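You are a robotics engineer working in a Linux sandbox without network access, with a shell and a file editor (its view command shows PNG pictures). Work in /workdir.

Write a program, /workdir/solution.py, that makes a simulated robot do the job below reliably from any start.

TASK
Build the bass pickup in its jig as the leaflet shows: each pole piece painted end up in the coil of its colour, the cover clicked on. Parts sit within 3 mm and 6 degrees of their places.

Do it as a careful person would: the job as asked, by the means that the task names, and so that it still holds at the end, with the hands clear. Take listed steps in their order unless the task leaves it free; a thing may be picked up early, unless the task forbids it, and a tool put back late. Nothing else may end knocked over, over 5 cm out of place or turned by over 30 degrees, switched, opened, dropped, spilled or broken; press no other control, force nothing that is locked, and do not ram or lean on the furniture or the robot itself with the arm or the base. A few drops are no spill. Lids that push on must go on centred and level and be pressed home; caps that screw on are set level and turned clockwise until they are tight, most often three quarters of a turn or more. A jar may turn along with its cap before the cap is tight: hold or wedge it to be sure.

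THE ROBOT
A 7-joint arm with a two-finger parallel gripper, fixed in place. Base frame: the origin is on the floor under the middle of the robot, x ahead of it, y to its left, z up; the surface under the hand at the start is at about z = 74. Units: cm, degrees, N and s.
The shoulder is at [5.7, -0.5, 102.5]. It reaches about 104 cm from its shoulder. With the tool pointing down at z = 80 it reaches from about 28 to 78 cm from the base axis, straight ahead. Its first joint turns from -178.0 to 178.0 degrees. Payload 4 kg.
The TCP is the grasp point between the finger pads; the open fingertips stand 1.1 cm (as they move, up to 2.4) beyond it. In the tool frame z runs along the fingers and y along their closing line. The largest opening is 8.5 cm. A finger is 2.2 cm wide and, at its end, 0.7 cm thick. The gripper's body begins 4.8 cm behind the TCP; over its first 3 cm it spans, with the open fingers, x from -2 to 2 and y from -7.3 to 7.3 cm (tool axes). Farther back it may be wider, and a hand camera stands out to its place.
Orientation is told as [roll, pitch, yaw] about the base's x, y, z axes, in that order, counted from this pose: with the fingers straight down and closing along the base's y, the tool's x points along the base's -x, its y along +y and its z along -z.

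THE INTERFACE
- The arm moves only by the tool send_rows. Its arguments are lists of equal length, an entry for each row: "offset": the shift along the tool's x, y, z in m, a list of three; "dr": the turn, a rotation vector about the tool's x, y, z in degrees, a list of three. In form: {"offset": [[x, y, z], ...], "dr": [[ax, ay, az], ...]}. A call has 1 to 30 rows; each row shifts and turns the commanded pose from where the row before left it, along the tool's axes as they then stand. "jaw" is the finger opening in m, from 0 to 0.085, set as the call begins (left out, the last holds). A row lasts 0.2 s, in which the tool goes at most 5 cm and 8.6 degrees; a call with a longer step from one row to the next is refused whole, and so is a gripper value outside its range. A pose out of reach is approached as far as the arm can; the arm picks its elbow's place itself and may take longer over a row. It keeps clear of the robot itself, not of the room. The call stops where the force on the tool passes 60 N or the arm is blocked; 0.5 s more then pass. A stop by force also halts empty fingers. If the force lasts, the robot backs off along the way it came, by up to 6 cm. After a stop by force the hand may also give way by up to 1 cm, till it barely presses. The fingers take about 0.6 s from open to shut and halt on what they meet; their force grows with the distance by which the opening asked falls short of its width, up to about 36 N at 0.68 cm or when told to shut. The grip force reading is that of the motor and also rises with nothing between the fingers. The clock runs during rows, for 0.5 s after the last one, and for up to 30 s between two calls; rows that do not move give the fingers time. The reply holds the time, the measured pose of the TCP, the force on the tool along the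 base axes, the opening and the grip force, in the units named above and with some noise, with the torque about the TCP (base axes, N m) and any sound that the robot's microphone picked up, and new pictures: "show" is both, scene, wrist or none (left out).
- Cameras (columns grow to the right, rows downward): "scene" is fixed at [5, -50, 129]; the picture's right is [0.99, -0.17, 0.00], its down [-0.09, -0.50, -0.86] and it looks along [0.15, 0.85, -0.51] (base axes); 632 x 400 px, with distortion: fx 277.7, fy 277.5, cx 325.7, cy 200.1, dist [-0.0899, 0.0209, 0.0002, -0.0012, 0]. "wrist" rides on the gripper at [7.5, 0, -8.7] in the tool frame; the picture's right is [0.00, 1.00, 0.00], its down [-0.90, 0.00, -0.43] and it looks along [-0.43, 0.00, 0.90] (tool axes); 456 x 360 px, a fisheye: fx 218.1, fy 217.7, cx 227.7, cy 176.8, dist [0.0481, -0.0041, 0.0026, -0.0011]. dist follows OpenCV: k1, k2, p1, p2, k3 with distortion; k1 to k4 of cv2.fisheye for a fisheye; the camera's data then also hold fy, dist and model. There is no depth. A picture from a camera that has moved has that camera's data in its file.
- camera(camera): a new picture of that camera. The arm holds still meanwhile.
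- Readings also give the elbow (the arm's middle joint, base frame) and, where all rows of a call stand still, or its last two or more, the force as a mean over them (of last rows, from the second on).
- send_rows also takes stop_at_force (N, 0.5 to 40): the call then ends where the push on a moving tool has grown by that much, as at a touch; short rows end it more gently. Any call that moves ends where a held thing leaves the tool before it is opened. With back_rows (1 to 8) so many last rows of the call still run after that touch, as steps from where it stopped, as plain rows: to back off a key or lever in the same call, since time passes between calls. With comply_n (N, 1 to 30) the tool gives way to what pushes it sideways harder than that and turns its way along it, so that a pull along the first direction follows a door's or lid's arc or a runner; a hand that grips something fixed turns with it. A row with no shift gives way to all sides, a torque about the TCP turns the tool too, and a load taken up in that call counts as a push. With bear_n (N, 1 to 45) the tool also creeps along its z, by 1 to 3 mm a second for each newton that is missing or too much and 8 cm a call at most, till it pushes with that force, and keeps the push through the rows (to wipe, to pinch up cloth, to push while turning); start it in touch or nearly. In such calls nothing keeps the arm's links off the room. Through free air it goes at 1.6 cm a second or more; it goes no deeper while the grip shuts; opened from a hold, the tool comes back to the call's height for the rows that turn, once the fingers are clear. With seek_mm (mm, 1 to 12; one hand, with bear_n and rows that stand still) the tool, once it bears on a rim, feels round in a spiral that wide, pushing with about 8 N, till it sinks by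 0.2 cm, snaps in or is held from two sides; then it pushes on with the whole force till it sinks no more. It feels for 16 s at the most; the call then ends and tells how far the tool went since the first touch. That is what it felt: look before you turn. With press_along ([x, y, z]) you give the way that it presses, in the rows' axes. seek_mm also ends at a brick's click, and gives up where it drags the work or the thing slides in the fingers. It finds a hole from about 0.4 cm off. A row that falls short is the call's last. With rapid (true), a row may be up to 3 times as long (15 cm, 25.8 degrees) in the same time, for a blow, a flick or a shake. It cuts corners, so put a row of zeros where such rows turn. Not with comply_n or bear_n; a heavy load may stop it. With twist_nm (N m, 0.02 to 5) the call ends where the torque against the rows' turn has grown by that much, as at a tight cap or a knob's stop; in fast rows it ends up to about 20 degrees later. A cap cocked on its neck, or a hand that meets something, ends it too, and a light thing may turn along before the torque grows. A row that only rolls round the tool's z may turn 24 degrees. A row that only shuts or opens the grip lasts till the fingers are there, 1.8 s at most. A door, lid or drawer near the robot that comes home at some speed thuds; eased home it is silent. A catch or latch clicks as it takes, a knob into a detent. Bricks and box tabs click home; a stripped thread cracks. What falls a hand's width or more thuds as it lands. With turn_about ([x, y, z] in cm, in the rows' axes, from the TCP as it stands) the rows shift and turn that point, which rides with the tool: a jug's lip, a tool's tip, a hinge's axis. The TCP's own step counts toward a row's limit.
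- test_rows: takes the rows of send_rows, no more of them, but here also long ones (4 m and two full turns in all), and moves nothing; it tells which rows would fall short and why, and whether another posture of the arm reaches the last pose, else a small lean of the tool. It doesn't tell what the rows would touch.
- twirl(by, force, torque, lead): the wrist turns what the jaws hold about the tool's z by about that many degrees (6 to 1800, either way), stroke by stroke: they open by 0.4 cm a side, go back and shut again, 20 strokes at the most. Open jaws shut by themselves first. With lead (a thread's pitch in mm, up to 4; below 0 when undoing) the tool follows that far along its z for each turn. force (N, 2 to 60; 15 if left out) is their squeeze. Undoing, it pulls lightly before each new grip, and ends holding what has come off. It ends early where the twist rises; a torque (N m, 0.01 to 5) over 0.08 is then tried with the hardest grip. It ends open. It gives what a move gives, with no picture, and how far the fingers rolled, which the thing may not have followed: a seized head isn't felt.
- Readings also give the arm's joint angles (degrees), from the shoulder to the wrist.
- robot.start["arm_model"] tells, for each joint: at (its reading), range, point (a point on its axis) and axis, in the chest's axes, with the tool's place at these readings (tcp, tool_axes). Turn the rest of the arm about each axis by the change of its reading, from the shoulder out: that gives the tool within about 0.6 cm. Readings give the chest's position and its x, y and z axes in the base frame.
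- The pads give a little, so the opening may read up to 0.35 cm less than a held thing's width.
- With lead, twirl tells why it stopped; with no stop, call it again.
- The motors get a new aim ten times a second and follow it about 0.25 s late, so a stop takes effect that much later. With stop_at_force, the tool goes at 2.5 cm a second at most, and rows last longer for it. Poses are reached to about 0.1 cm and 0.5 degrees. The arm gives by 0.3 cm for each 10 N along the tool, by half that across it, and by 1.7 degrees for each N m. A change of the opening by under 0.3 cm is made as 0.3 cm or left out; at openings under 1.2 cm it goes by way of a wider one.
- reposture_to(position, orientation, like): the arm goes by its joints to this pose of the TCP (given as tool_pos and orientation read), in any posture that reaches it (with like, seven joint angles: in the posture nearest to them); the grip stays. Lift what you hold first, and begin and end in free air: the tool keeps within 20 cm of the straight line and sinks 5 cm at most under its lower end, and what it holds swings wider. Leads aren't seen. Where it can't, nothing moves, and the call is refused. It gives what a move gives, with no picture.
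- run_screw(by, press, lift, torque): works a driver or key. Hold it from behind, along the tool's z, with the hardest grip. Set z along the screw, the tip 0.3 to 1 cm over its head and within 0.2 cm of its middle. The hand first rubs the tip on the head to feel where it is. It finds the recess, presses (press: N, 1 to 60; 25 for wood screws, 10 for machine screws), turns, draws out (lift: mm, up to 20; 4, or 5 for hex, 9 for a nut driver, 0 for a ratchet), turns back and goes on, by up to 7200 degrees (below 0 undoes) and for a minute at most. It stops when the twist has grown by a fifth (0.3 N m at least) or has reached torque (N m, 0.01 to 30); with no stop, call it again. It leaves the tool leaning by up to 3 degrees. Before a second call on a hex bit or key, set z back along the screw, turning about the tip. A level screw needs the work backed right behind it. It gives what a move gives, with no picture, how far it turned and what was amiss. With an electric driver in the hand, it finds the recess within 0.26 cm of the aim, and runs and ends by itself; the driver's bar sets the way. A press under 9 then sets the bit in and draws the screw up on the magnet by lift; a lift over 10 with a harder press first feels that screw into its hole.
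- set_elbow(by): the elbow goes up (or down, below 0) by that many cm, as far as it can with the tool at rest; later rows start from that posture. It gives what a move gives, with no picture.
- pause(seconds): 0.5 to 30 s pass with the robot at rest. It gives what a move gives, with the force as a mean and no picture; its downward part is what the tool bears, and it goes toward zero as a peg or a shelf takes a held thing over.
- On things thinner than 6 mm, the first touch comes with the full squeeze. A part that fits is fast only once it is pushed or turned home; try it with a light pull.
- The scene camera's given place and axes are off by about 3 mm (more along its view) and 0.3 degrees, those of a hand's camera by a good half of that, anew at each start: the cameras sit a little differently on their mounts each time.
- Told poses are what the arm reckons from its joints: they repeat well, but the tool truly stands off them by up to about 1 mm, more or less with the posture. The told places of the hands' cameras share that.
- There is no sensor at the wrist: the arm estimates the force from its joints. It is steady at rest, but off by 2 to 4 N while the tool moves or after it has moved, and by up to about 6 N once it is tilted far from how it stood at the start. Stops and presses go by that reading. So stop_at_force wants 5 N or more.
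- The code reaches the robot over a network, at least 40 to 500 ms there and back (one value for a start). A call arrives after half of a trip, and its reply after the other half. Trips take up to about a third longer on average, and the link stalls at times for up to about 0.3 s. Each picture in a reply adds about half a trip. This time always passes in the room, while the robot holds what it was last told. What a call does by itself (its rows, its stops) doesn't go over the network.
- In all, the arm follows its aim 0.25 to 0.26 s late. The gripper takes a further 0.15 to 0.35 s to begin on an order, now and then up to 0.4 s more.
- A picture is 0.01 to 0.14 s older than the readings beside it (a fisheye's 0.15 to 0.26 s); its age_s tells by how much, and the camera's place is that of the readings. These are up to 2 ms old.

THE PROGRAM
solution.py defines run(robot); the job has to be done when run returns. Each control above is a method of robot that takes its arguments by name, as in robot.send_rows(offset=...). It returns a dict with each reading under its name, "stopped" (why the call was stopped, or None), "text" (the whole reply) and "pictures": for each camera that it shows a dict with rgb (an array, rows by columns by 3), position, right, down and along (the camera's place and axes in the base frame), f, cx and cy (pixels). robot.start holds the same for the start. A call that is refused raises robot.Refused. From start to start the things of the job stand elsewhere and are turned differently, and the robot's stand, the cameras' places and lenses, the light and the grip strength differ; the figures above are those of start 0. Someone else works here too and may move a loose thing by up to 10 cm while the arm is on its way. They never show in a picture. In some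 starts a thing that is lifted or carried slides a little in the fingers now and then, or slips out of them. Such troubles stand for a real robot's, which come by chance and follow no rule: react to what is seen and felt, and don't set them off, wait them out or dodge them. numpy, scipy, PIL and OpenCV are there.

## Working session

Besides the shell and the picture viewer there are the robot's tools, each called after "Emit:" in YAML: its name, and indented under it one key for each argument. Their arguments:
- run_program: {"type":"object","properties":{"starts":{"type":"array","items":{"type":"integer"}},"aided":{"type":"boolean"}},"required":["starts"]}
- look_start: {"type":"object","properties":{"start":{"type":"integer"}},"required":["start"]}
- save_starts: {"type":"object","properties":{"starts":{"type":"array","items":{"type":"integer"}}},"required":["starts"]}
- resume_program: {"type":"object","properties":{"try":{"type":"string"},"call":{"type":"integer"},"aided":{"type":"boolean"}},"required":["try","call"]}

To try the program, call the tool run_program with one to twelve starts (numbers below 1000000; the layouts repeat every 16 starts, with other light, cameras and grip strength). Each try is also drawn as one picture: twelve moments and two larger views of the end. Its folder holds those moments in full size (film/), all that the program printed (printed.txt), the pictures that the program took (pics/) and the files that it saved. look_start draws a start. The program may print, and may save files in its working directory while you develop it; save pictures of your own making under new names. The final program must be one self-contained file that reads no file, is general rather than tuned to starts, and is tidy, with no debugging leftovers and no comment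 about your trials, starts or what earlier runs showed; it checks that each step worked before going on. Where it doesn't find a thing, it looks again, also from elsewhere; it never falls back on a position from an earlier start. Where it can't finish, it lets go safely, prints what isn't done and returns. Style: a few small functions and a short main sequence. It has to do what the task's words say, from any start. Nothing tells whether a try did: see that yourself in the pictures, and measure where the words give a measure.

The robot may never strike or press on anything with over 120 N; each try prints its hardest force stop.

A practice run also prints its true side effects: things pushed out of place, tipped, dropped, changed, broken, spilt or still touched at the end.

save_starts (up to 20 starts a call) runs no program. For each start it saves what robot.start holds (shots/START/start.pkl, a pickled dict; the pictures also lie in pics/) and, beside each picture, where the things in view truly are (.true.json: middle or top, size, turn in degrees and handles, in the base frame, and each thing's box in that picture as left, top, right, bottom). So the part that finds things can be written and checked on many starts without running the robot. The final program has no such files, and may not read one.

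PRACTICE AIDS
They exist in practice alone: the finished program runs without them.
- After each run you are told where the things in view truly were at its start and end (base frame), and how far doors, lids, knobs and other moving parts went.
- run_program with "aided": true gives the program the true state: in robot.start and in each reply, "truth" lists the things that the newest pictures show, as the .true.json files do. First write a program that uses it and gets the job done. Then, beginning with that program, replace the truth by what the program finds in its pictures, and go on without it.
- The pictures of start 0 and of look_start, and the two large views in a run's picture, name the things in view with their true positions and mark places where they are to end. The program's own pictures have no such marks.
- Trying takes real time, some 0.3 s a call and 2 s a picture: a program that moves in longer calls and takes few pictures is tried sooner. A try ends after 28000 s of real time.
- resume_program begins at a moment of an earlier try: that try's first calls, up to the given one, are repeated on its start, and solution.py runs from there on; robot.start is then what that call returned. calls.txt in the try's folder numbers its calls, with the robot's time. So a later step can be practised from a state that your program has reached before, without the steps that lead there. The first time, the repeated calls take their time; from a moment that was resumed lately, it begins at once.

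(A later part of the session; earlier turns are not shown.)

```bash
cd /workdir; sed -n 680,1100p dev/sol.py; cat dev/trace.py
```

```text
    """
    tool = seat @ inv(held)
    arm.move(raised(tool, entry + .35), step=1, rest=1)
    if arm.move(raised(tool, release), step=.06, stop_at_force=5) and arm.pose[2, 3] > tool[2, 3] + release + .15:
        arm.move(arm.aim, rest=2, bear_n=5, seek_mm=4)
    height = arm.pose[2, 3] - tool[2, 3]
    if height < release - .15:
        arm.move(raised(arm.aim, release - height), step=.2)
    return height < release + .2


def carry_in(arm, places, part, held, entry):
    """Bring a held coil or cover to its seat and let go. Tells whether it is then seen to sit there."""
    seat, solids = seat_of(places, part), solids_in(places, part)
    seat = seat @ frame(turn=(0, 0, 0 if (seat @ inv(held))[1, 0] < 0 else 180))
    arm.move(arm.aim @ frame((0, 0, -HOVER)), step=1)
    for _ in range(3):
        shot = arm.look(raised(seat, entry + 1.2) @ inv(held)) if arm.holds(part) else None
        if not arm.holds(part):
            break
        guesses = [shot.tool @ held, search(shot, part, shot.tool @ held, 1.5, yaws=[0])[0]]
        pose, share = best_fit([shot], part, guesses, (.4, .2, .4, 6, 6, 2))
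        if share > .5:
            held = inv(shot.tool) @ pose
        heights = (h for h in np.arange(.35, entry, .05) if intrusion(raised(seat, h) @ inv(held), arm.opening, solids) < 0)
        if insert(arm, held, seat, entry, next(heights, entry)):
            break
    places[part], kept = arm.pose @ held, arm.holds(part)
    let_go(arm)
    return kept and inspect(arm, places, part)


def inspect(arm, places, part):
    """Whether a coil or the cover is seen to sit in its seat."""
    seat = seat_of(places, part)
    shot = arm.view(seat[:3, 3], 90, 5.5, 5.5)
    pose, share = fit([shot], part, search(shot, part, seat, 1.5)[0], (.3, .3, .5, 3, 5, 3))
    if share > .5:
        places[part] = pose
    return share > .5 and is_seated(places, part)


def let_go(arm):
    arm.jaws(min(arm.opening + .9, 8.5))
    arm.move(arm.aim @ frame((0, 0, -2)), step=1)


def set_down(arm, tool):
    """Put what is held down on the bench, with the tool at this pose."""
    if not (arm.move(raised(arm.aim, HOVER), step=1) or arm.travel(raised(tool, .7), rest=1)):
        arm.move(tool, step=.1, stop_at_force=5)
    let_go(arm)


def spare_spot(places):
    return np.r_[places[PLATE][:2, 3] + (-13.5, 10.5), TABLE]


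def right_coil(arm, places, coil):
    """Take a coil that lies on its side to the spare spot, and let it tip onto its flange there."""
    held = pick_loose(arm, WINDING, side_of(places[coil]), solids_in(places, coil))
    if held is not None:
        places[coil] = frame(spare_spot(places) + (0, 0, 1.8))
        tools = [side_of(places[coil] @ frame(turn=(0, 0, yaw)) @ frame(turn=(42, 0, 0))) @ inv(held) for yaw in (0, 180)]
        tool = min(tools, key=lambda tool: abs(yaw_and_lean(tool)[0] - 180))
        set_down(arm, raised(tool, max(intrusion(tool, arm.opening + .9, []) + .1, 0)))


# Poles that go astray

def watch(arm, places):
    """Pictures of the bench round the jig and the rack, always from the same spots."""
    spots = ((-1, 0), (-1, 11), (-1, 22), (-14, 22), (-14, 11), (-14, 0))
    return [arm.look(hand((*places[PLATE][:2, 3] + spot, TABLE + 14), 180, (20, 0)), 8.5) for spot in spots]


def changed_spots(arm, places, before, tops):
    """The places where something small has appeared since the pictures before, poles with these tops aside."""
    after = watch(arm, places)
    for shot, top, down in product(after, tops, (0, .4, .8, 1.3)):
        if down < 1 or top[2] < RACK_TOP + .5:
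            cv2.circle(shot.free, np.int32(shot.project(top - (0, 0, down)).round()).tolist(), 6, 0, -1)
    votes, spots = [], []
    for height in (.5, 1.1, 2, 2.6, 3.1, 3.8, 4.8, 5.4):
        plane = frame((*places[PLATE][:2, 3] + (0, 8), TABLE + height))
        change = sum(difference(old, new, plane) for old, new in zip(before, after))
        spots.append(apply(plane, grid(24, .15)))
        small = cv2.GaussianBlur(change, (0, 0), 2.7) - np.maximum(cv2.GaussianBlur(change, (0, 0), 13), 0)
        votes.append(small * (depth_in(solids_in(places), spots[-1]) < -.3))
    votes, spots = np.ravel(votes), np.reshape(spots, (-1, 3))
    while votes.max() > .6:
        spot = spots[votes.argmax()]
        yield spot
        votes[norm((spots - spot)[:, :2], axis=1) < 2] = 0


def measure_pole(arm, places, coil, guess):
    """The middle of a pole near this place and its axis toward the painted end, or None."""
    solids = solids_in(places)
    shots = [arm.view(guess, yaw, ahead) for yaw, ahead in ((90, -2), (180, 4), (180, 12), (270, -2))]
    sights = [guess + (0, 0, .5) + np.linspace(.05, .4, 12)[:, None] * (shot.camera[:3, 3] - guess) for shot in shots]
    shots = [shot for shot, sight in zip(shots, sights) if depth_in(solids, sight).max() < 0] or shots
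    middle, axis, score = fit_pole(shots, guess, solids)

    def painted(way):
        end = middle + way * POLE_LENGTH / 2
        return sum(paint(shot, coil.tone, end) for shot in shots if unit(shot.camera[:3, 3] - end) @ way > .3)

    return (middle, max(axis, -axis, key=painted)) if score > .4 else None


def move_pole(arm, places, middle, axis, tops):
    """Bring a stray pole to the spare spot; if it is there, turn it a quarter turn toward upright."""
    there = norm((middle - spare_spot(places))[:2]) < 3
    level = frame(middle, (0, 0, np.degrees(np.arctan2(-axis[0], axis[1]))))
    if there and abs(axis[1]) > .8:
        level[2, 3] = TABLE + POLE_WIDTH / 2
        tool, opening, turn = level @ hand((0, .5, -.33), 90, (0, -55)) @ frame((1.1, 0, -tip_depth(POLE_WIDTH))), 2.2, 90
    elif there and axis[2] < -.8:
        level = frame(middle)
        tool, opening, turn = level @ hand((0, 0, .3 + tip_depth(POLE_WIDTH)), 90), 2.2, -55
    else:
        others = [top for top in tops if norm((top - middle)[:2]) > .8]
        solids = solids_in(places) + [(POLE, frame(top)) for top in others]
        (_, tool, opening), turn = best_grip(arm, pole_grips(middle, axis, others), solids), 0
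        if tool is None:
            raise Unfinished('a pole has rolled out of reach')
    carry = min((frame(spare_spot(places), (0, 0, yaw)) @ frame(turn=(turn, 0, 0)) @ inv(level) for yaw in (0, 180)),
                key=lambda carry: norm(yaw_and_lean(carry @ tool)[0] - yaw_and_lean(tool)[0] * bool(turn) - 180 * (not turn)))
    goal = raised(carry @ tool, pole_span(carry[2, :3] @ axis) / 2 + .05)
    arm.travel(raised(tool, HOVER), jaw=opening / 100, rest=1)
    if close_on(arm, tool, .6, opening):
        set_down(arm, raised(goal, max(intrusion(goal, opening, []) + .1, 0)))


def stand_up(arm, places, coil, before, tops):
    """Find a stray pole and stand it on the spare spot, painted end up. Gives its top, or None."""
    for _ in range(TRIES):
        found = (measure_pole(arm, places, coil, spot) for spot in islice(changed_spots(arm, places, before, tops), 4))
        middle, axis = next(filter(None, found), (None, None))
        if middle is None:
            break
        if norm((middle - spare_spot(places))[:2]) < 3 and axis[2] > .9:
            return np.r_[middle[:2], TABLE + POLE_LENGTH]
        move_pole(arm, places, middle, axis, tops)
    return None


# The steps of the leaflet

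def mount_coil(arm, places, coil):
    for _ in range(TRIES):
        pose = locate(arm, places, coil, measure_coil)
        if pose[2, 1] > pose[2, 2]:
            right_coil(arm, places, coil)
            continue
        held = pick_loose(arm, coil, pose, solids_in(places, coil))
        if held is not None and carry_in(arm, places, coil, held, 1.):
            return
    raise Unfinished(f'the {coil.name} does not sit on its pins')


def next_in_rack(arm, places, coil):
    """The top of the nearest pole of the coil's colour in the rack, or None."""
    for spots in ((), SURVEYS[0]):
        if spots:
            overview(arm, places, spots, RACK)
        plane = frame((*places[RACK][:2, 3], RACK_TOP))
        tops = dots(arm.view(plane[:3, 3], 180, 5, 6.5), coil.tone, plane, 8)
        if tops:
            return min(tops, key=itemgetter(0))
    return None


def pick_pole(arm, coil, top):
    """Take up an upright pole. Gives the pose of its top in the tool frame, or None if it was missed."""
    grips = [frame(top) @ hand((0, 0, -.75), 180, (lean, 0)) @ frame((0, 0, -tip_depth(POLE_WIDTH))) for lean in range(0, 30, 2)]
    tool = next((grip for grip in grips if arm.reaches(lifted(grip))), grips[-1])
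    tops = dots(arm.look(raised(tool, HOVER), 2.4), coil.tone, frame(top), .6)
    if len(tops) != 1 or not close_on(arm, frame(tops[0] - top) @ tool, .6, 1.4):
        return None
    held = inv(arm.pose) @ frame(tops[0])
    held[1, 3] = 0
    return held


def set_pole(arm, places, held, top):
    """Bring a held pole to its hole; if it will not go in, stand it on the spare spot."""
    arm.move(raised(arm.aim, HOVER), step=1)
    for _ in range(2):
        if not arm.holds(POLE) or arm.travel(raised(frame(top), 2.4) @ inv(held), rest=1) or insert(arm, held, frame(top), 1.4, .8):
            return let_go(arm)
    return set_down(arm, frame(spare_spot(places) + (0, 0, POLE_LENGTH)) @ inv(held))


def pole_tops(places, coil):
    """Where the tops of a coil's poles are to end, from the rack's side on."""
    holes = apply(places[coil], [(x, 0, 0) for x in POLE_X])
    return [np.r_[hole[:2], places[PLATE][2, 3] + POLE_LENGTH] for hole in sorted(holes, key=lambda hole: -hole[1])]


def filled_holes(arm, places, coil):
    """The tops of the poles that show in a coil, and those of the poles that it lacks."""
    aslant, above = (arm.view(seat_of(places, coil)[:3, 3], 180, ahead, 5.5) for ahead in (0, 6.5))
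    places[coil] = fit([above], coil, seat_of(places, coil), (.2, .2, 0, 0, 0, 2))[0]
    full, empty = [], []
    for top in pole_tops(places, coil):
        (full if shows_end(above, coil, top) and shows_end(aslant, coil, top) else empty).append(top)
    return full, empty


def fill_coil(arm, places, coil, before, tops):
    """Set poles till each hole of the coil shows one. tops are those of the other poles; gives the new ones."""
    (full, empty), astray = filled_holes(arm, places, coil), False
    for _ in range(len(POLE_X) + TRIES):
        top = stand_up(arm, places, coil, before, tops + full) if astray else None
        top = next_in_rack(arm, places, coil) if top is None else top
        held = None if top is None else pick_pole(arm, coil, top)
        astray = top is None
        if held is not None:
            set_pole(arm, places, held, empty[0])
            count = len(full)
            full, empty = filled_holes(arm, places, coil)
            astray = len(full) <= count
        if not empty:
            return full
    raise Unfinished(f'a pole is missing in the {coil.name}')


def press_cover(arm, places):
    """Push on the cover's long edges, beside the poles, harder and harder. Tells whether it snapped."""
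    tool, arm.heard = seat_of(places, COVER) @ hand((0, 0, tip_depth(4.1)), 180), ''
    arm.travel(raised(tool, 1.5), jaw=.041, rest=2)
    arm.move(tool, step=.1, stop_at_force=6)
    for _ in range(22):
        if 'snap' in arm.heard or arm.reply['ft_force'][2] > 48:
            break
        arm.move(raised(arm.aim, -.2), rest=2)
    arm.move(raised(tool, 2.5), step=.5)
    return 'snap' in arm.heard


def mount_cover(arm, places):
    for _ in range(TRIES):
        held = pick_loose(arm, COVER, locate(arm, places, COVER, measure_loose), solids_in(places, COVER))
        if held is not None and carry_in(arm, places, COVER, held, 1.4):
            if not (press_cover(arm, places) or press_cover(arm, places)):
                print('The cover was pressed home, but no click was heard.')
            if inspect(arm, places, COVER) or 'snap' in arm.heard:
                return
    raise Unfinished('the cover is not on')


def run(robot):
    arm, places = Arm(robot), {}
    try:
        arm.home()
        locate(arm, places, RACK, measure_rack)
        locate(arm, places, PLATE, measure_plate)
        for coil in (BLUE_COIL, RED_COIL):
            mount_coil(arm, places, coil)
        before = watch(arm, places)
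        tops = list(rack_tops(places[RACK]))
        for coil in (BLUE_COIL, RED_COIL):
            tops += fill_coil(arm, places, coil, before, tops)
        mount_cover(arm, places)
    except (Unfinished, robot.Refused) as trouble:
        print('Not finished:', trouble)
    arm.move(raised(arm.aim, 8))


# ---- development trace ----
import pickle as _pk, sys as _sys, time as _time
_LOG = []; _OUT = open('trace.txt', 'w')
def _p(*a): print(*a, file=_OUT); _OUT.flush()
def _d(T):
    return '(%.2f %.2f %.2f yaw %.1f tilt %.1f)' % (*T[:3, 3], np.degrees(np.arctan2(T[1, 0], T[0, 0])), np.degrees(np.arccos(min(abs(T[2, 2]), 1))))
def _s(x):
    if isinstance(x, Part): return x.name
    if isinstance(x, np.ndarray): return _d(x) if x.shape == (4, 4) else str(np.round(x, 2).tolist())
    if isinstance(x, tuple): return ' '.join(_s(v) for v in x)
    if isinstance(x, (float, np.floating)): return '%.2f' % x
    return str(x) if isinstance(x, (bool, np.bool_, int, str, type(None))) else ''
def _wrap(name):
    f = globals().get(name)
    if f is None: return
    def g(*a, **k):
        r = f(*a, **k)
        _p('   ', name, ' '.join(x.name for x in a if isinstance(x, Part)), '->', _s(r))
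        return r
    globals()[name] = g
for _n in 'fit drag right_coil measure_coil best_grip close_on pick_loose insert carry_in inspect pick_pole measure_rack fit_pole measure_pole stand_up search'.split(): _wrap(_n)
class _Spy:
    def __init__(self, robot): self._r = robot; self.start = robot.start; self.Refused = robot.Refused; _LOG.append(robot.start)
    def __getattr__(self, n):
        f = getattr(self._r, n)
        def g(**k):
            fr = _sys._getframe(1); names = []
            while fr and fr.f_code.co_name != 'run':
                if fr.f_code.co_name not in ('move', 'g', 'travel', '<listcomp>', '<genexpr>'): names.append(fr.f_code.co_name)
                fr = fr.f_back
            w = _LOG[-1].get('width', 9); kind = 'pole' if .7 < w < 1.2 else 'coil' if 1.8 < w < 2.3 else 'cover' if 4.7 < w < 5.3 else None
            far = n == 'send_rows' and norm(np.sum(k['offset'], 0)) > .07 and _LOG[-1].get('finger_force', 0) > 10 and {'set_pole', 'carry_in'} & set(names)
            if far and _CAP.get(kind, 0) > 0 and _RNG.random() < _INJECT.get(kind, 0):
                _CAP[kind] -= 1
                moving = int((norm(k['offset'], axis=1) > 1e-6).sum()); cut = _RNG.uniform(0, .85) * moving
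                if _INJECT.get('edge'):
                    T = tool_pose(_LOG[-1]); ys = [T[1, 3]]
                    for o, d in zip(k['offset'][:moving], k['dr']): T = T @ frame(np.multiply(o, 100), d); ys.append(T[1, 3])
                    if ys[-1] - ys[0] > 11: cut = np.interp(ys[-1] - _RNG.uniform(5.5, 10.5), ys, range(len(ys)))
                i = int(cut); fr = cut - i
                O, D = np.array(k['offset']), np.array(k['dr'])
                f(offset=np.r_[O[:i], O[i:i + 1] * fr].tolist(), dr=np.r_[D[:i], D[i:i + 1] * fr].tolist())
                f(offset=np.r_[O[i:i + 1] * (1 - fr), O[i + 1:i + 5]].tolist(), dr=np.r_[D[i:i + 1] * (1 - fr), D[i + 1:i + 5]].tolist(), jaw=min(w / 100 + .02, .085))
                r = f(offset=[[0, 0, 0]] * 4, dr=[[0, 0, 0]] * 4, jaw=0, **({'show': k['show']} if 'show' in k else {}))
                r['stopped'] = 'injected drop'
            else:
                r = f(**k)
            r['tag'] = '<'.join(names[:3]); _LOG.append(r)
            if 'tool_pos' in r:
                extra = [l[:110] for l in r['text'].split('\n') if l.split(':')[0] not in ('time', 'tool_pos', 'orientation', 'ft_force', 'mean force', 'moment', 'width', 'finger_force', 'joint angles', 'elbow', "joints allow a turn about the tool's z of", 'chest position', 'chest axes')]
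                _p(len(_LOG) - 1, r['tag'], 'P' * bool(r.get('pictures')), r['tool_pos'], r['orientation'], 'F', r['ft_force'], 'w', r['width'], 't', r['time'], *extra)
            return r
        return g
_run = run
def run(robot):
    global _RNG
    _RNG = np.random.default_rng(int(robot.start['pictures']['wrist']['rgb'].sum()) if 'wrist' in robot.start.get('pictures', {}) else 1)
    try: _run(_Spy(robot))
    finally:
        _pk.dump(_LOG, open('log.pkl', 'wb'))
        ev = [(i, r['tag'].split('<')[0], str(r['stopped']).split(': ')[-1][:28]) for i, r in enumerate(_LOG) if r.get('stopped') and not (r['tag'].startswith(('insert', 'press')) and 'left' not in r['stopped'])]
        print('seeks', sum('since the first touch' in r.get('text', '') for r in _LOG), 'sounds', [(i, v) for i, r in enumerate(_LOG) for k, v in r.items() if k == 'heard'], ev, 'cpu %.0f' % _time.process_time())
_fill = fill_coil
def fill_coil(*a):
    return [] if _INJECT.get('skip') else _fill(*a)
```

```bash
cd /workdir; ./mk ""; ls runs | tail -5; cat dev/judge.py
```

```text
027_start115
028_start117
029_start97
030_start113
031_start112
import sys,pickle,glob,numpy as np
for d in sorted(glob.glob(f'/workdir/runs/{sys.argv[1]}_*'),key=lambda d:int(d.split('start')[1])):
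    try: L=pickle.load(open(d+'/log.pkl','rb'))
    except Exception as e: print(d,e); continue
    T=[r['truth'] for r in L if r.get('truth') and r.get('pictures')]
    msg=[]
    if T:
        jig=[np.array(t['centre']) for tt in T for t in tt if t['name']=='pickup base plate'][-1]
        last=T[-1]; n=0
        for t in last:
            c=np.array(t['centre'])-jig*(1,1,0)
            if 'pole piece' in t['name']:
                side=1 if 'blue' in t['name'] else -1
                e=min(np.linalg.norm(c-(side*1.135,y,77.95)) for y in (-2.88,-.96,.96,2.88))
                if e<.25 and t['tilt']<5: n+=1
                else: msg.append(f"{t['name'][:4]}P {t['centre']} t{t['tilt']}")
            for k,goal in (('blue pickup coil',(1.135,0,77.6)),('red pickup coil',(-1.135,0,77.6)),('pickup cover',(0,0,77.75))):
                if t['name']==k:
                    if np.linalg.norm(c-goal)<.2 and t['tilt']<4: n+=1
                    else: msg.append(f"{k} {t['centre']} t{t['tilt']}")
    slips=[(i,r['tag'].split('<')[-1][:9],L[i-1].get('width')) for i,r in enumerate(L) if r.get('stopped') and ('left the tool' in r['stopped'] or 'inject' in r['stopped']) and not r['tag'].startswith('press')]
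    snap=[(i,max(x.get('ft_force',[0,0,0])[2] for x in L[max(i-3,0):i+1])) for i,r in enumerate(L) if 'snap' in str(r.get('heard',''))]
    tr=open(d+'/trace.txt').read()
    print(d.split('/')[-1],'OK' if T and n==11 and snap else 'FAIL' if T else '?',n if T else '','t=%d'%L[-1]['time'],'calls',len(L),'slips',slips,'snap',snap,'seeks',sum('since the first touch' in r.get('text','') for r in L),'miss',tr.count('close_on  -> False'),'ins-',tr.count('insert  -> False'),'oor',tr.count('out of reach'),*msg,[l for l in open(d+'/printed.txt') if 'Not fin' in l or 'Error' in l])
```

Emit:
run_program:
  starts: [129,130,132,134,137,138,140,131,133,135,136,139]
  aided: true

```text
start 129: the program ran to its end; ended at 436 s after 215 calls; force stops 0; side effects: none; picture: runs/032_start129/film.png
truly, at the start (base frame, cm): red pickup coil middle [60.1, -13.3, 75.1], turned 174.0 degrees; red tipped pole piece middle [63.8, 25.7, 75.8], turned -95.0 degrees; red tipped pole piece middle [62.7, 13.7, 75.8], turned -95.0 degrees; red tipped pole piece middle [69.4, 21.1, 75.8], turned -95.0 degrees; red tipped pole piece middle [69.1, 17.2, 75.8], turned -95.0 degrees; blue pickup coil middle [58.5, -21.3, 75.5], turned 35.0 degrees; blue tipped pole piece middle [63.5, 21.7, 75.8], turned -95.0 degrees; blue tipped pole piece middle [63.1, 17.7, 75.8], turned -95.0 degrees; blue tipped pole piece middle [69.8, 25.1, 75.8], turned -95.0 degrees; blue tipped pole piece middle [68.7, 13.2, 75.8], turned -95.0 degrees; pickup cover middle [73.4, -17.7, 75.6], turned -30.0 degrees
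truly, at the end (base frame, cm): red pickup coil middle [64.9, -2.0, 77.6], turned 89.0 degrees; red tipped pole piece middle [64.9, -1.0, 77.9], turned -106.0 degrees; red tipped pole piece middle [64.9, 0.9, 77.9], turned -107.0 degrees; red tipped pole piece middle [64.8, -4.8, 77.9], turned -105.0 degrees; red tipped pole piece middle [64.8, -2.9, 77.9], turned -106.0 degrees; blue pickup coil middle [67.1, -2.0, 77.6], turned -90.0 degrees; blue tipped pole piece middle [67.1, -1.0, 77.9], turned -108.0 degrees; blue tipped pole piece middle [67.1, 0.9, 77.9], turned -106.0 degrees; blue tipped pole piece middle [67.1, -4.8, 77.9], turned -107.0 degrees; blue tipped pole piece middle [67.1, -2.9, 77.9], turned -107.0 degrees; pickup cover middle [66.0, -2.0, 77.8], turned -90.0 degrees; pickup base plate middle [66.0, -2.0, 77.2], turned -90.0 degrees; pickup jig middle [66.0, -2.0, 75.6], turned -90.0 degrees; pole rack middle [66.2, 19.4, 74.7], turned -95.0 degrees; pickup leaflet middle [91.2, -4.1, 87.3], turned -93.0 degrees; coil board middle [66.0, -22.0, 74.4], turned -90.0 degrees
seeks 0 sounds [(211, 'snap')] [(212, 'press_cover', 'the held thing left the tool')] cpu 21

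start 130: the program ran to its end; ended at 431 s after 220 calls; force stops 0; side effects: none; picture: runs/032_start130/film.png
truly, at the start (base frame, cm): red pickup coil middle [54.9, -8.6, 75.1], turned -140.0 degrees; red tipped pole piece middle [63.0, 30.0, 75.8], turned -90.0 degrees; red tipped pole piece middle [63.0, 18.0, 75.8], turned -90.0 degrees; red tipped pole piece middle [69.0, 26.0, 75.8], turned -90.0 degrees; red tipped pole piece middle [69.0, 22.0, 75.8], turned -90.0 degrees; blue pickup coil middle [73.0, -16.9, 75.5], turned 139.0 degrees; blue tipped pole piece middle [63.0, 26.0, 75.8], turned -90.0 degrees; blue tipped pole piece middle [63.0, 22.0, 75.8], turned -90.0 degrees; blue tipped pole piece middle [69.0, 30.0, 75.8], turned -90.0 degrees; blue tipped pole piece middle [69.0, 18.0, 75.8], turned -90.0 degrees; pickup cover middle [66.0, -9.3, 75.5], turned 179.0 degrees; coil board middle [66.0, -17.0, 74.4], turned -90.0 degrees; pickup base plate middle [66.0, 3.0, 77.2], turned -90.0 degrees; pickup jig middle [66.0, 3.0, 75.6], turned -90.0 degrees
truly, at the end (base frame, cm): red pickup coil middle [64.9, 3.0, 77.6], turned 90.0 degrees; red tipped pole piece middle [64.9, 4.0, 77.9], turned -90.0 degrees; red tipped pole piece middle [65.0, 5.9, 77.9], turned -89.0 degrees; red tipped pole piece middle [64.9, 0.1, 77.9], turned -90.0 degrees; red tipped pole piece middle [65.0, 2.0, 77.9], turned -90.0 degrees; blue pickup coil middle [67.2, 3.1, 77.6], turned 89.0 degrees; blue tipped pole piece middle [67.2, 4.0, 77.9], turned -90.0 degrees; blue tipped pole piece middle [67.2, 5.9, 77.9], turned -90.0 degrees; blue tipped pole piece middle [67.2, 0.2, 77.9], turned -90.0 degrees; blue tipped pole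 piece middle [67.2, 2.1, 77.9], turned -91.0 degrees; pickup cover middle [66.0, 3.0, 77.8], turned 89.0 degrees; pickup base plate middle [66.0, 3.0, 77.2], turned -90.0 degrees; pickup jig middle [66.0, 3.0, 75.6], turned -90.0 degrees; pole rack middle [66.0, 24.0, 74.7], turned -90.0 degrees; pickup leaflet middle [90.8, 4.4, 87.3], turned -95.0 degrees; coil board middle [66.0, -17.0, 74.4], turned -90.0 degrees
seeks 0 sounds [(216, 'snap')] [(186, 'drag', 'the force on the tool change'), (217, 'press_cover', 'the held thing left the tool')] cpu 37

start 132: the program ran to its end; ended at 458 s after 218 calls; force stops 0; side effects: none; picture: runs/032_start132/film.png
truly, at the start (base frame, cm): red pickup coil middle [58.7, -30.0, 75.5], turned 125.0 degrees; red tipped pole piece middle [63.0, 20.0, 75.8], turned -90.0 degrees; red tipped pole piece middle [63.0, 8.0, 75.8], turned -90.0 degrees; red tipped pole piece middle [69.0, 16.0, 75.8], turned -90.0 degrees; red tipped pole piece middle [69.0, 12.0, 75.8], turned -90.0 degrees; blue pickup coil middle [54.4, -19.8, 75.3], turned -175.0 degrees; blue tipped pole piece middle [63.0, 16.0, 75.8], turned -90.0 degrees; blue tipped pole piece middle [63.0, 12.0, 75.8], turned -90.0 degrees; blue tipped pole piece middle [69.0, 20.0, 75.8], turned -90.0 degrees; blue tipped pole piece middle [69.0, 8.0, 75.8], turned -90.0 degrees; pickup cover middle [71.3, -24.2, 75.6], turned 88.0 degrees; pickup base plate middle [66.0, -7.0, 77.2], turned -90.0 degrees; pickup jig middle [66.0, -7.0, 75.6], turned -90.0 degrees; coil board middle [66.0, -27.0, 74.4], turned -90.0 degrees
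truly, at the end (base frame, cm): red pickup coil middle [64.8, -7.1, 77.6], turned 90.0 degrees; red tipped pole piece middle [64.8, -4.2, 77.9], turned -77.0 degrees; red tipped pole piece middle [64.8, -6.1, 77.9], turned -79.0 degrees; red tipped pole piece middle [64.8, -8.0, 77.9], turned -81.0 degrees; red tipped pole piece middle [64.8, -10.0, 77.9], turned -89.0 degrees; blue tipped pole piece middle [67.1, -4.2, 77.9], turned -75.0 degrees; blue tipped pole piece middle [67.1, -6.1, 77.9], turned -76.0 degrees; blue tipped pole piece middle [67.1, -8.0, 77.9], turned -81.0 degrees; blue tipped pole piece middle [67.1, -10.0, 77.9], turned -91.0 degrees; pickup cover middle [66.0, -7.1, 77.8], turned 90.0 degrees; pickup base plate middle [66.0, -7.1, 77.2], turned -90.0 degrees; pickup jig middle [66.0, -7.0, 75.6], turned -90.0 degrees; pole rack middle [66.0, 14.0, 74.7], turned -90.0 degrees; pickup leaflet middle [89.6, -15.2, 87.3], turned -92.0 degrees; coil board middle [66.0, -27.0, 74.4], turned -90.0 degrees
seeks 6 sounds [(215, 'snap')] [] cpu 24

start 134: the program ran to its end; ended at 484 s after 226 calls; force stops 0; side effects: none; picture: runs/032_start134/film.png
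truly, at the start (base frame, cm): red pickup coil middle [63.5, -31.5, 75.5], turned -94.0 degrees; blue pickup coil middle [69.5, -32.5, 75.5], turned -86.0 degrees; pickup cover middle [77.4, -35.1, 75.6], turned 60.0 degrees
truly, at the end (base frame, cm): red pickup coil middle [69.9, -12.0, 77.6], turned -91.0 degrees; red tipped pole piece middle [69.9, -9.1, 77.9], turned -90.0 degrees; red tipped pole piece middle [69.9, -11.0, 77.9], turned -90.0 degrees; red tipped pole piece middle [69.9, -12.9, 77.9], turned -91.0 degrees; red tipped pole piece middle [69.8, -14.9, 77.9], turned -90.0 degrees; blue pickup coil middle [72.2, -12.0, 77.6], turned -91.0 degrees; blue tipped pole piece middle [72.2, -9.1, 77.9], turned -90.0 degrees; blue tipped pole piece middle [72.2, -11.0, 77.9], turned -90.0 degrees; blue tipped pole piece middle [72.1, -12.9, 77.9], turned -90.0 degrees; blue tipped pole piece middle [72.1, -14.9, 77.9], turned -90.0 degrees; pickup cover middle [71.0, -12.0, 77.8], turned -90.0 degrees; pickup base plate middle [71.0, -12.0, 77.2], turned -90.0 degrees; pickup jig middle [71.0, -12.0, 75.6], turned -90.0 degrees; pole rack middle [70.9, 9.0, 74.7], turned -90.0 degrees; pickup leaflet middle [93.5, -10.1, 87.3], turned -90.0 degrees; coil board middle [71.0, -31.9, 74.4], turned -90.0 degrees
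seeks 0 sounds [(222, 'snap')] [(184, 'drag', 'the force on the tool change'), (194, 'drag', 'the force on the tool change'), (223, 'press_cover', 'the held thing left the tool')] cpu 46

start 137: the program ran to its end; ended at 445 s after 207 calls; force stops 0; side effects: none; picture: runs/032_start137/film.png
truly, at the start (base frame, cm): red pickup coil middle [54.2, -22.8, 75.5], turned 26.0 degrees; blue pickup coil middle [60.9, -13.7, 75.2], turned -10.0 degrees; pickup cover middle [67.1, -24.9, 75.6], turned -49.0 degrees; pickup base plate middle [61.0, -2.0, 77.2], turned -90.0 degrees; pickup jig middle [61.0, -2.0, 75.6], turned -90.0 degrees; pole rack middle [61.0, 19.0, 74.7], turned -90.0 degrees; coil board middle [61.0, -22.0, 74.4], turned -90.0 degrees
truly, at the end (base frame, cm): red pickup coil middle [59.9, -2.0, 77.6], turned -90.0 degrees; red tipped pole piece middle [59.9, -1.1, 77.9], turned -104.0 degrees; red tipped pole piece middle [59.9, 0.9, 77.9], turned -90.0 degrees; red tipped pole piece middle [59.9, -4.9, 77.9], turned -89.0 degrees; red tipped pole piece middle [59.8, -3.0, 77.9], turned -90.0 degrees; blue pickup coil middle [62.1, -2.0, 77.6], turned -91.0 degrees; blue tipped pole piece middle [62.2, -1.0, 77.9], turned -90.0 degrees; blue tipped pole piece middle [62.2, 0.9, 77.9], turned -90.0 degrees; blue tipped pole piece middle [62.1, -4.9, 77.9], turned -90.0 degrees; blue tipped pole piece middle [62.1, -3.0, 77.9], turned -90.0 degrees; pickup cover middle [61.0, -2.0, 77.8], turned -90.0 degrees; pickup base plate middle [61.0, -2.0, 77.2], turned -90.0 degrees; pickup jig middle [61.0, -2.0, 75.6], turned -90.0 degrees; pole rack middle [61.0, 19.0, 74.7], turned -90.0 degrees; pickup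 leaflet middle [85.3, -7.9, 87.3], turned -84.0 degrees; coil board middle [61.0, -22.0, 74.4], turned -90.0 degrees
seeks 0 sounds [(204, 'snap')] [] cpu 21

start 138: the program ran to its end; ended at 506 s after 228 calls; force stops 0; side effects: none; picture: runs/032_start138/film.png
truly, at the start (base frame, cm): red pickup coil middle [54.7, -15.0, 75.4], turned -161.0 degrees; blue pickup coil middle [66.4, -13.6, 75.2], turned 160.0 degrees; pickup cover middle [73.7, -25.1, 75.6], turned -87.0 degrees; pole rack middle [66.0, 19.0, 74.7], turned -90.0 degrees; t-shirt middle [64.8, 45.5, 75.1], its own corners (two of the hem, then the upper outer ends) [[80.5, 50.0, 74.9], [80.5, 40.8, 75.0], [70.3, 35.5, 75.0], [70.3, 55.6, 75.0]], the middle of its top edge [83.1, 45.5, 74.2], 29% lying open
truly, at the end (base frame, cm): red pickup coil middle [64.9, -2.0, 77.6], turned 91.0 degrees; red tipped pole piece middle [64.9, 0.9, 77.9], turned -91.0 degrees; red tipped pole piece middle [64.9, -1.1, 77.9], turned -89.0 degrees; red tipped pole piece middle [64.9, -3.0, 77.9], turned -91.0 degrees; red tipped pole piece middle [64.9, -5.0, 77.9], turned -86.0 degrees; blue pickup coil middle [67.2, -2.0, 77.6], turned 91.0 degrees; blue tipped pole piece middle [67.2, 0.9, 77.9], turned -90.0 degrees; blue tipped pole piece middle [67.2, -1.1, 77.9], turned -89.0 degrees; blue tipped pole piece middle [67.2, -3.0, 77.9], turned -90.0 degrees; blue tipped pole piece middle [67.2, -4.9, 77.9], turned -87.0 degrees; pickup cover middle [66.0, -2.1, 77.8], turned -89.0 degrees; pickup base plate middle [66.0, -2.1, 77.2], turned -90.0 degrees; pickup jig middle [66.0, -2.0, 75.6], turned -90.0 degrees; pole rack middle [66.0, 19.0, 74.7], turned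 -90.0 degrees; pickup leaflet middle [90.7, -4.0, 87.3], turned -85.0 degrees; coil board middle [66.0, -22.0, 74.4], turned -90.0 degrees
seeks 1 sounds [(225, 'snap')] [] cpu 30

start 140: the program ran to its end; ended at 607 s after 300 calls; force stops 0; side effects: none; picture: runs/032_start140/film.png
truly, at the start (base frame, cm): red pickup coil middle [63.5, -26.5, 75.5], turned -94.0 degrees; blue pickup coil middle [69.5, -27.5, 75.5], turned -86.0 degrees; pickup cover middle [79.8, -25.2, 75.6], turned 95.0 degrees; pole rack middle [71.0, 14.0, 74.7], turned -90.0 degrees; pickup base plate middle [71.0, -7.0, 77.2], turned -90.0 degrees; pickup jig middle [71.0, -7.0, 75.6], turned -90.0 degrees
truly, at the end (base frame, cm): red pickup coil middle [69.9, -7.0, 77.6], turned -90.0 degrees; red tipped pole piece middle [69.9, -4.1, 77.9], turned -90.0 degrees; red tipped pole piece middle [69.9, -6.0, 77.9], turned -90.0 degrees; red tipped pole piece middle [69.9, -7.9, 77.9], turned -165.0 degrees; red tipped pole piece middle [69.9, -9.9, 77.9], turned -90.0 degrees; blue pickup coil middle [72.2, -7.0, 77.6], turned -90.0 degrees; blue tipped pole piece middle [72.2, -4.1, 77.9], turned -90.0 degrees; blue tipped pole piece middle [72.2, -6.0, 77.9], turned -91.0 degrees; blue tipped pole piece middle [72.2, -8.0, 77.9], turned -90.0 degrees; blue tipped pole piece middle [72.2, -9.9, 77.9], turned -91.0 degrees; pickup cover middle [71.0, -7.0, 77.8], turned 90.0 degrees; pickup base plate middle [71.0, -7.0, 77.2], turned -90.0 degrees; pickup jig middle [71.0, -7.0, 75.6], turned -90.0 degrees; pole rack middle [71.0, 14.0, 74.7], turned -90.0 degrees; pickup leaflet middle [96.0, -9.5, 87.3], turned -90.0 degrees; coil board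 middle [71.0, -27.0, 74.4], turned -90.0 degrees
seeks 2 sounds [(296, 'snap')] [(155, 'set_pole', 'the held thing left the tool'), (178, 'set_down', 'the force on the tool change'), (266, 'drag', 'the force on the tool change'), (297, 'press_cover', 'the held thing left the tool')] cpu 43

start 131: the program ran to its end; ended at 425 s after 212 calls; force stops 0; side effects: none; picture: runs/032_start131/film.png
truly, at the start (base frame, cm): red pickup coil middle [57.2, -8.8, 75.5], turned 115.0 degrees; blue pickup coil middle [66.5, -11.3, 75.5], turned -63.0 degrees; pickup cover middle [75.1, -7.4, 75.6], turned 72.0 degrees
truly, at the end (base frame, cm): red pickup coil middle [64.9, 8.0, 77.6], turned 90.0 degrees; red tipped pole piece middle [64.9, 9.0, 77.9], turned -101.0 degrees; red tipped pole piece middle [64.9, 10.9, 77.9], turned -101.0 degrees; red tipped pole piece middle [64.9, 5.1, 77.9], turned -101.0 degrees; red tipped pole piece middle [64.9, 7.1, 77.9], turned -101.0 degrees; blue pickup coil middle [67.1, 8.0, 77.6], turned -90.0 degrees; blue tipped pole piece middle [67.2, 9.0, 77.9], turned -101.0 degrees; blue tipped pole piece middle [67.2, 10.9, 77.9], turned -103.0 degrees; blue tipped pole piece middle [67.2, 5.1, 77.9], turned -101.0 degrees; blue tipped pole piece middle [67.2, 7.1, 77.9], turned -101.0 degrees; pickup cover middle [66.0, 8.0, 77.8], turned 90.0 degrees; pickup base plate middle [66.0, 8.0, 77.2], turned -90.0 degrees; pickup jig middle [66.0, 8.0, 75.6], turned -90.0 degrees; pole rack middle [66.3, 29.9, 74.7], turned -94.0 degrees; pickup leaflet middle [90.6, 10.3, 87.3], turned -88.0 degrees; coil board middle [66.0, -12.0, 74.4], turned -90.0 degrees
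seeks 1 sounds [(208, 'snap')] [(209, 'press_cover', 'the held thing left the tool')] cpu 21

start 133: the program ran to its end; ended at 628 s after 264 calls; force stops 0; side effects: none; picture: runs/032_start133/film.png
truly, at the start (base frame, cm): red pickup coil middle [63.5, -16.5, 75.5], turned -94.0 degrees; red tipped pole piece middle [69.1, 31.1, 75.8], turned -96.0 degrees; red tipped pole piece middle [67.9, 19.1, 75.8], turned -96.0 degrees; red tipped pole piece middle [74.7, 26.5, 75.8], turned -96.0 degrees; red tipped pole piece middle [74.3, 22.5, 75.8], turned -96.0 degrees; blue pickup coil middle [69.5, -17.5, 75.5], turned -86.0 degrees; blue tipped pole piece middle [68.7, 27.1, 75.8], turned -96.0 degrees; blue tipped pole piece middle [68.3, 23.1, 75.8], turned -96.0 degrees; blue tipped pole piece middle [75.1, 30.5, 75.8], turned -96.0 degrees; blue tipped pole piece middle [73.9, 18.5, 75.8], turned -96.0 degrees; pickup cover middle [77.0, -17.0, 75.6], turned -95.0 degrees; coil board middle [71.0, -17.0, 74.4], turned -90.0 degrees; pickup base plate middle [71.0, 3.0, 77.2], turned -90.0 degrees; pickup jig middle [71.0, 3.0, 75.6], turned -90.0 degrees
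truly, at the end (base frame, cm): red pickup coil middle [69.9, 3.0, 77.6], turned -90.0 degrees; red tipped pole piece middle [69.9, 4.0, 77.9], turned -106.0 degrees; red tipped pole piece middle [69.9, 5.9, 77.9], turned -106.0 degrees; red tipped pole piece middle [69.9, 0.1, 77.9], turned -102.0 degrees; red tipped pole piece middle [69.9, 2.1, 77.9], turned -111.0 degrees; blue pickup coil middle [72.1, 2.9, 77.6], turned -90.0 degrees; blue tipped pole piece middle [72.1, 3.9, 77.9], turned -107.0 degrees; blue tipped pole piece middle [72.1, 5.9, 77.9], turned -105.0 degrees; blue tipped pole piece middle [72.2, 0.0, 77.9], turned -106.0 degrees; blue tipped pole piece middle [72.1, 2.0, 77.9], turned -110.0 degrees; pickup cover middle [71.0, 3.0, 77.8], turned -90.0 degrees; pickup base plate middle [71.0, 3.0, 77.2], turned -90.0 degrees; pickup jig middle [71.0, 3.0, 75.6], turned -90.0 degrees; pole rack middle [71.5, 24.8, 74.7], turned -96.0 degrees; pickup leaflet middle [94.7, 0.3, 87.3], turned -87.0 degrees; coil board middle [71.0, -17.0, 74.4], turned -90.0 degrees
seeks 2 sounds [(261, 'snap')] [(38, 'drag', 'the force on the tool change'), (53, 'look', 'the held thing left the tool'), (62, 'drag', 'the force on the tool change')] cpu 69

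start 135: the program ran to its end; ended at 433 s after 205 calls; force stops 0; side effects: none; picture: runs/032_start135/film.png
truly, at the start (base frame, cm): red pickup coil middle [53.5, -31.5, 75.5], turned -94.0 degrees; blue pickup coil middle [59.5, -32.5, 75.5], turned -86.0 degrees; pickup cover middle [67.0, -32.0, 75.6], turned -95.0 degrees; pole rack middle [61.0, 9.0, 74.7], turned -90.0 degrees; pickup base plate middle [61.0, -12.0, 77.2], turned -90.0 degrees; pickup jig middle [61.0, -12.0, 75.6], turned -90.0 degrees; t-shirt middle [59.8, 35.5, 75.1], its own corners (two of the hem, then the upper outer ends) [[75.5, 40.1, 74.9], [75.5, 30.9, 75.0], [65.3, 25.5, 75.0], [65.3, 45.6, 75.0]], the middle of its top edge [78.1, 35.5, 74.2], 29% lying open
truly, at the end (base frame, cm): red pickup coil middle [59.9, -12.0, 77.6], turned -89.0 degrees; red tipped pole piece middle [59.9, -11.0, 77.9], turned -90.0 degrees; red tipped pole piece middle [59.9, -9.1, 77.9], turned -91.0 degrees; red tipped pole piece middle [59.9, -14.9, 77.9], turned -90.0 degrees; red tipped pole piece middle [59.9, -13.0, 77.9], turned -90.0 degrees; blue pickup coil middle [62.2, -12.0, 77.6], turned -89.0 degrees; blue tipped pole piece middle [62.2, -11.0, 77.9], turned -90.0 degrees; blue tipped pole piece middle [62.2, -9.1, 77.9], turned -91.0 degrees; blue tipped pole piece middle [62.2, -14.8, 77.9], turned -91.0 degrees; blue tipped pole piece middle [62.2, -12.9, 77.9], turned -90.0 degrees; pickup cover middle [61.0, -12.0, 77.8], turned -90.0 degrees; pickup base plate middle [61.0, -12.0, 77.2], turned -90.0 degrees; pickup jig middle [61.0, -12.0, 75.6], turned -90.0 degrees; pole rack middle [61.0, 9.0, 74.7], turned -90.0 degrees; pickup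 leaflet middle [84.8, -19.6, 87.3], turned -87.0 degrees; coil board middle [61.0, -32.0, 74.4], turned -90.0 degrees
seeks 1 sounds [(202, 'snap')] [] cpu 21

start 136: the program ran to its end; ended at 427 s after 215 calls; force stops 0; side effects: none; picture: runs/032_start136/film.png
truly, at the start (base frame, cm): red pickup coil middle [58.5, -16.5, 75.5], turned -94.0 degrees; blue pickup coil middle [64.5, -17.5, 75.5], turned -86.0 degrees; pickup cover middle [73.8, -15.3, 75.6], turned -83.0 degrees
truly, at the end (base frame, cm): red pickup coil middle [64.9, 3.1, 77.6], turned -90.0 degrees; red tipped pole piece middle [65.0, 6.0, 77.9], turned -79.0 degrees; red tipped pole piece middle [65.0, 4.0, 77.9], turned -80.0 degrees; red tipped pole piece middle [65.0, 2.1, 77.9], turned -80.0 degrees; red tipped pole piece middle [64.9, 0.2, 78.0], turned -80.0 degrees; blue pickup coil middle [67.2, 3.1, 77.6], turned -90.0 degrees; blue tipped pole piece middle [67.2, 6.0, 77.9], turned -80.0 degrees; blue tipped pole piece middle [67.2, 4.0, 77.9], turned -84.0 degrees; blue tipped pole piece middle [67.3, 2.1, 77.9], turned -81.0 degrees; blue tipped pole piece middle [67.2, 0.2, 78.0], turned -86.0 degrees; pickup cover middle [66.1, 3.0, 77.8], turned -91.0 degrees; pickup base plate middle [66.1, 3.0, 77.2], turned -90.0 degrees; pickup jig middle [66.0, 3.0, 75.6], turned -90.0 degrees; pole rack middle [65.9, 24.0, 74.7], turned -90.0 degrees; pickup leaflet middle [91.2, 1.1, 87.3], turned -89.0 degrees; coil board middle [66.0, -17.0, 74.4], turned -90.0 degrees
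seeks 4 sounds [(211, 'snap')] [(212, 'press_cover', 'the held thing left the tool')] cpu 22

start 139: the program ran to its end; ended at 466 s after 207 calls; force stops 0; side effects: none; picture: runs/032_start139/film.png
truly, at the start (base frame, cm): red pickup coil middle [53.5, -26.5, 75.5], turned -94.0 degrees; red tipped pole piece middle [58.1, 20.7, 75.8], turned -93.0 degrees; blue pickup coil middle [58.3, -20.5, 75.5], turned -101.0 degrees; blue tipped pole piece middle [64.1, 20.4, 75.8], turned -93.0 degrees; pickup cover middle [66.6, -22.4, 75.6], turned -123.0 degrees; t-shirt middle [59.8, 40.5, 75.1], its own corners (two of the hem, then the upper outer ends) [[75.5, 45.1, 74.9], [75.5, 35.9, 75.0], [65.3, 30.5, 75.0], [65.3, 50.6, 75.0]], the middle of its top edge [78.1, 40.5, 74.2], 29% lying open; pole rack middle [60.8, 14.5, 74.7], turned -93.0 degrees
truly, at the end (base frame, cm): red pickup coil middle [59.9, -7.0, 77.6], turned -90.0 degrees; red tipped pole piece middle [59.9, -6.0, 77.9], turned -100.0 degrees; red tipped pole piece middle [59.9, -4.1, 77.9], turned -99.0 degrees; red tipped pole piece middle [60.0, -9.9, 77.9], turned -100.0 degrees; red tipped pole piece middle [59.9, -7.9, 77.9], turned -99.0 degrees; blue pickup coil middle [62.2, -7.0, 77.6], turned -90.0 degrees; blue tipped pole piece middle [62.2, -6.1, 77.9], turned -99.0 degrees; blue tipped pole piece middle [62.2, -4.1, 77.9], turned -99.0 degrees; blue tipped pole piece middle [62.1, -9.9, 77.9], turned -98.0 degrees; blue tipped pole piece middle [62.2, -8.0, 77.9], turned -99.0 degrees; pickup cover middle [61.0, -7.0, 77.8], turned 90.0 degrees; pickup base plate middle [61.0, -7.0, 77.2], turned -90.0 degrees; pickup jig middle [61.0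, -7.0, 75.6], turned -90.0 degrees; pole rack middle [60.8, 14.5, 74.7], turned -93.0 degrees; pickup leaflet middle [84.5, -15.0, 87.3], turned -89.0 degrees; coil board middle [61.0, -27.0, 74.4], turned -90.0 degrees
seeks 2 sounds [(204, 'snap')] [] cpu 20
```

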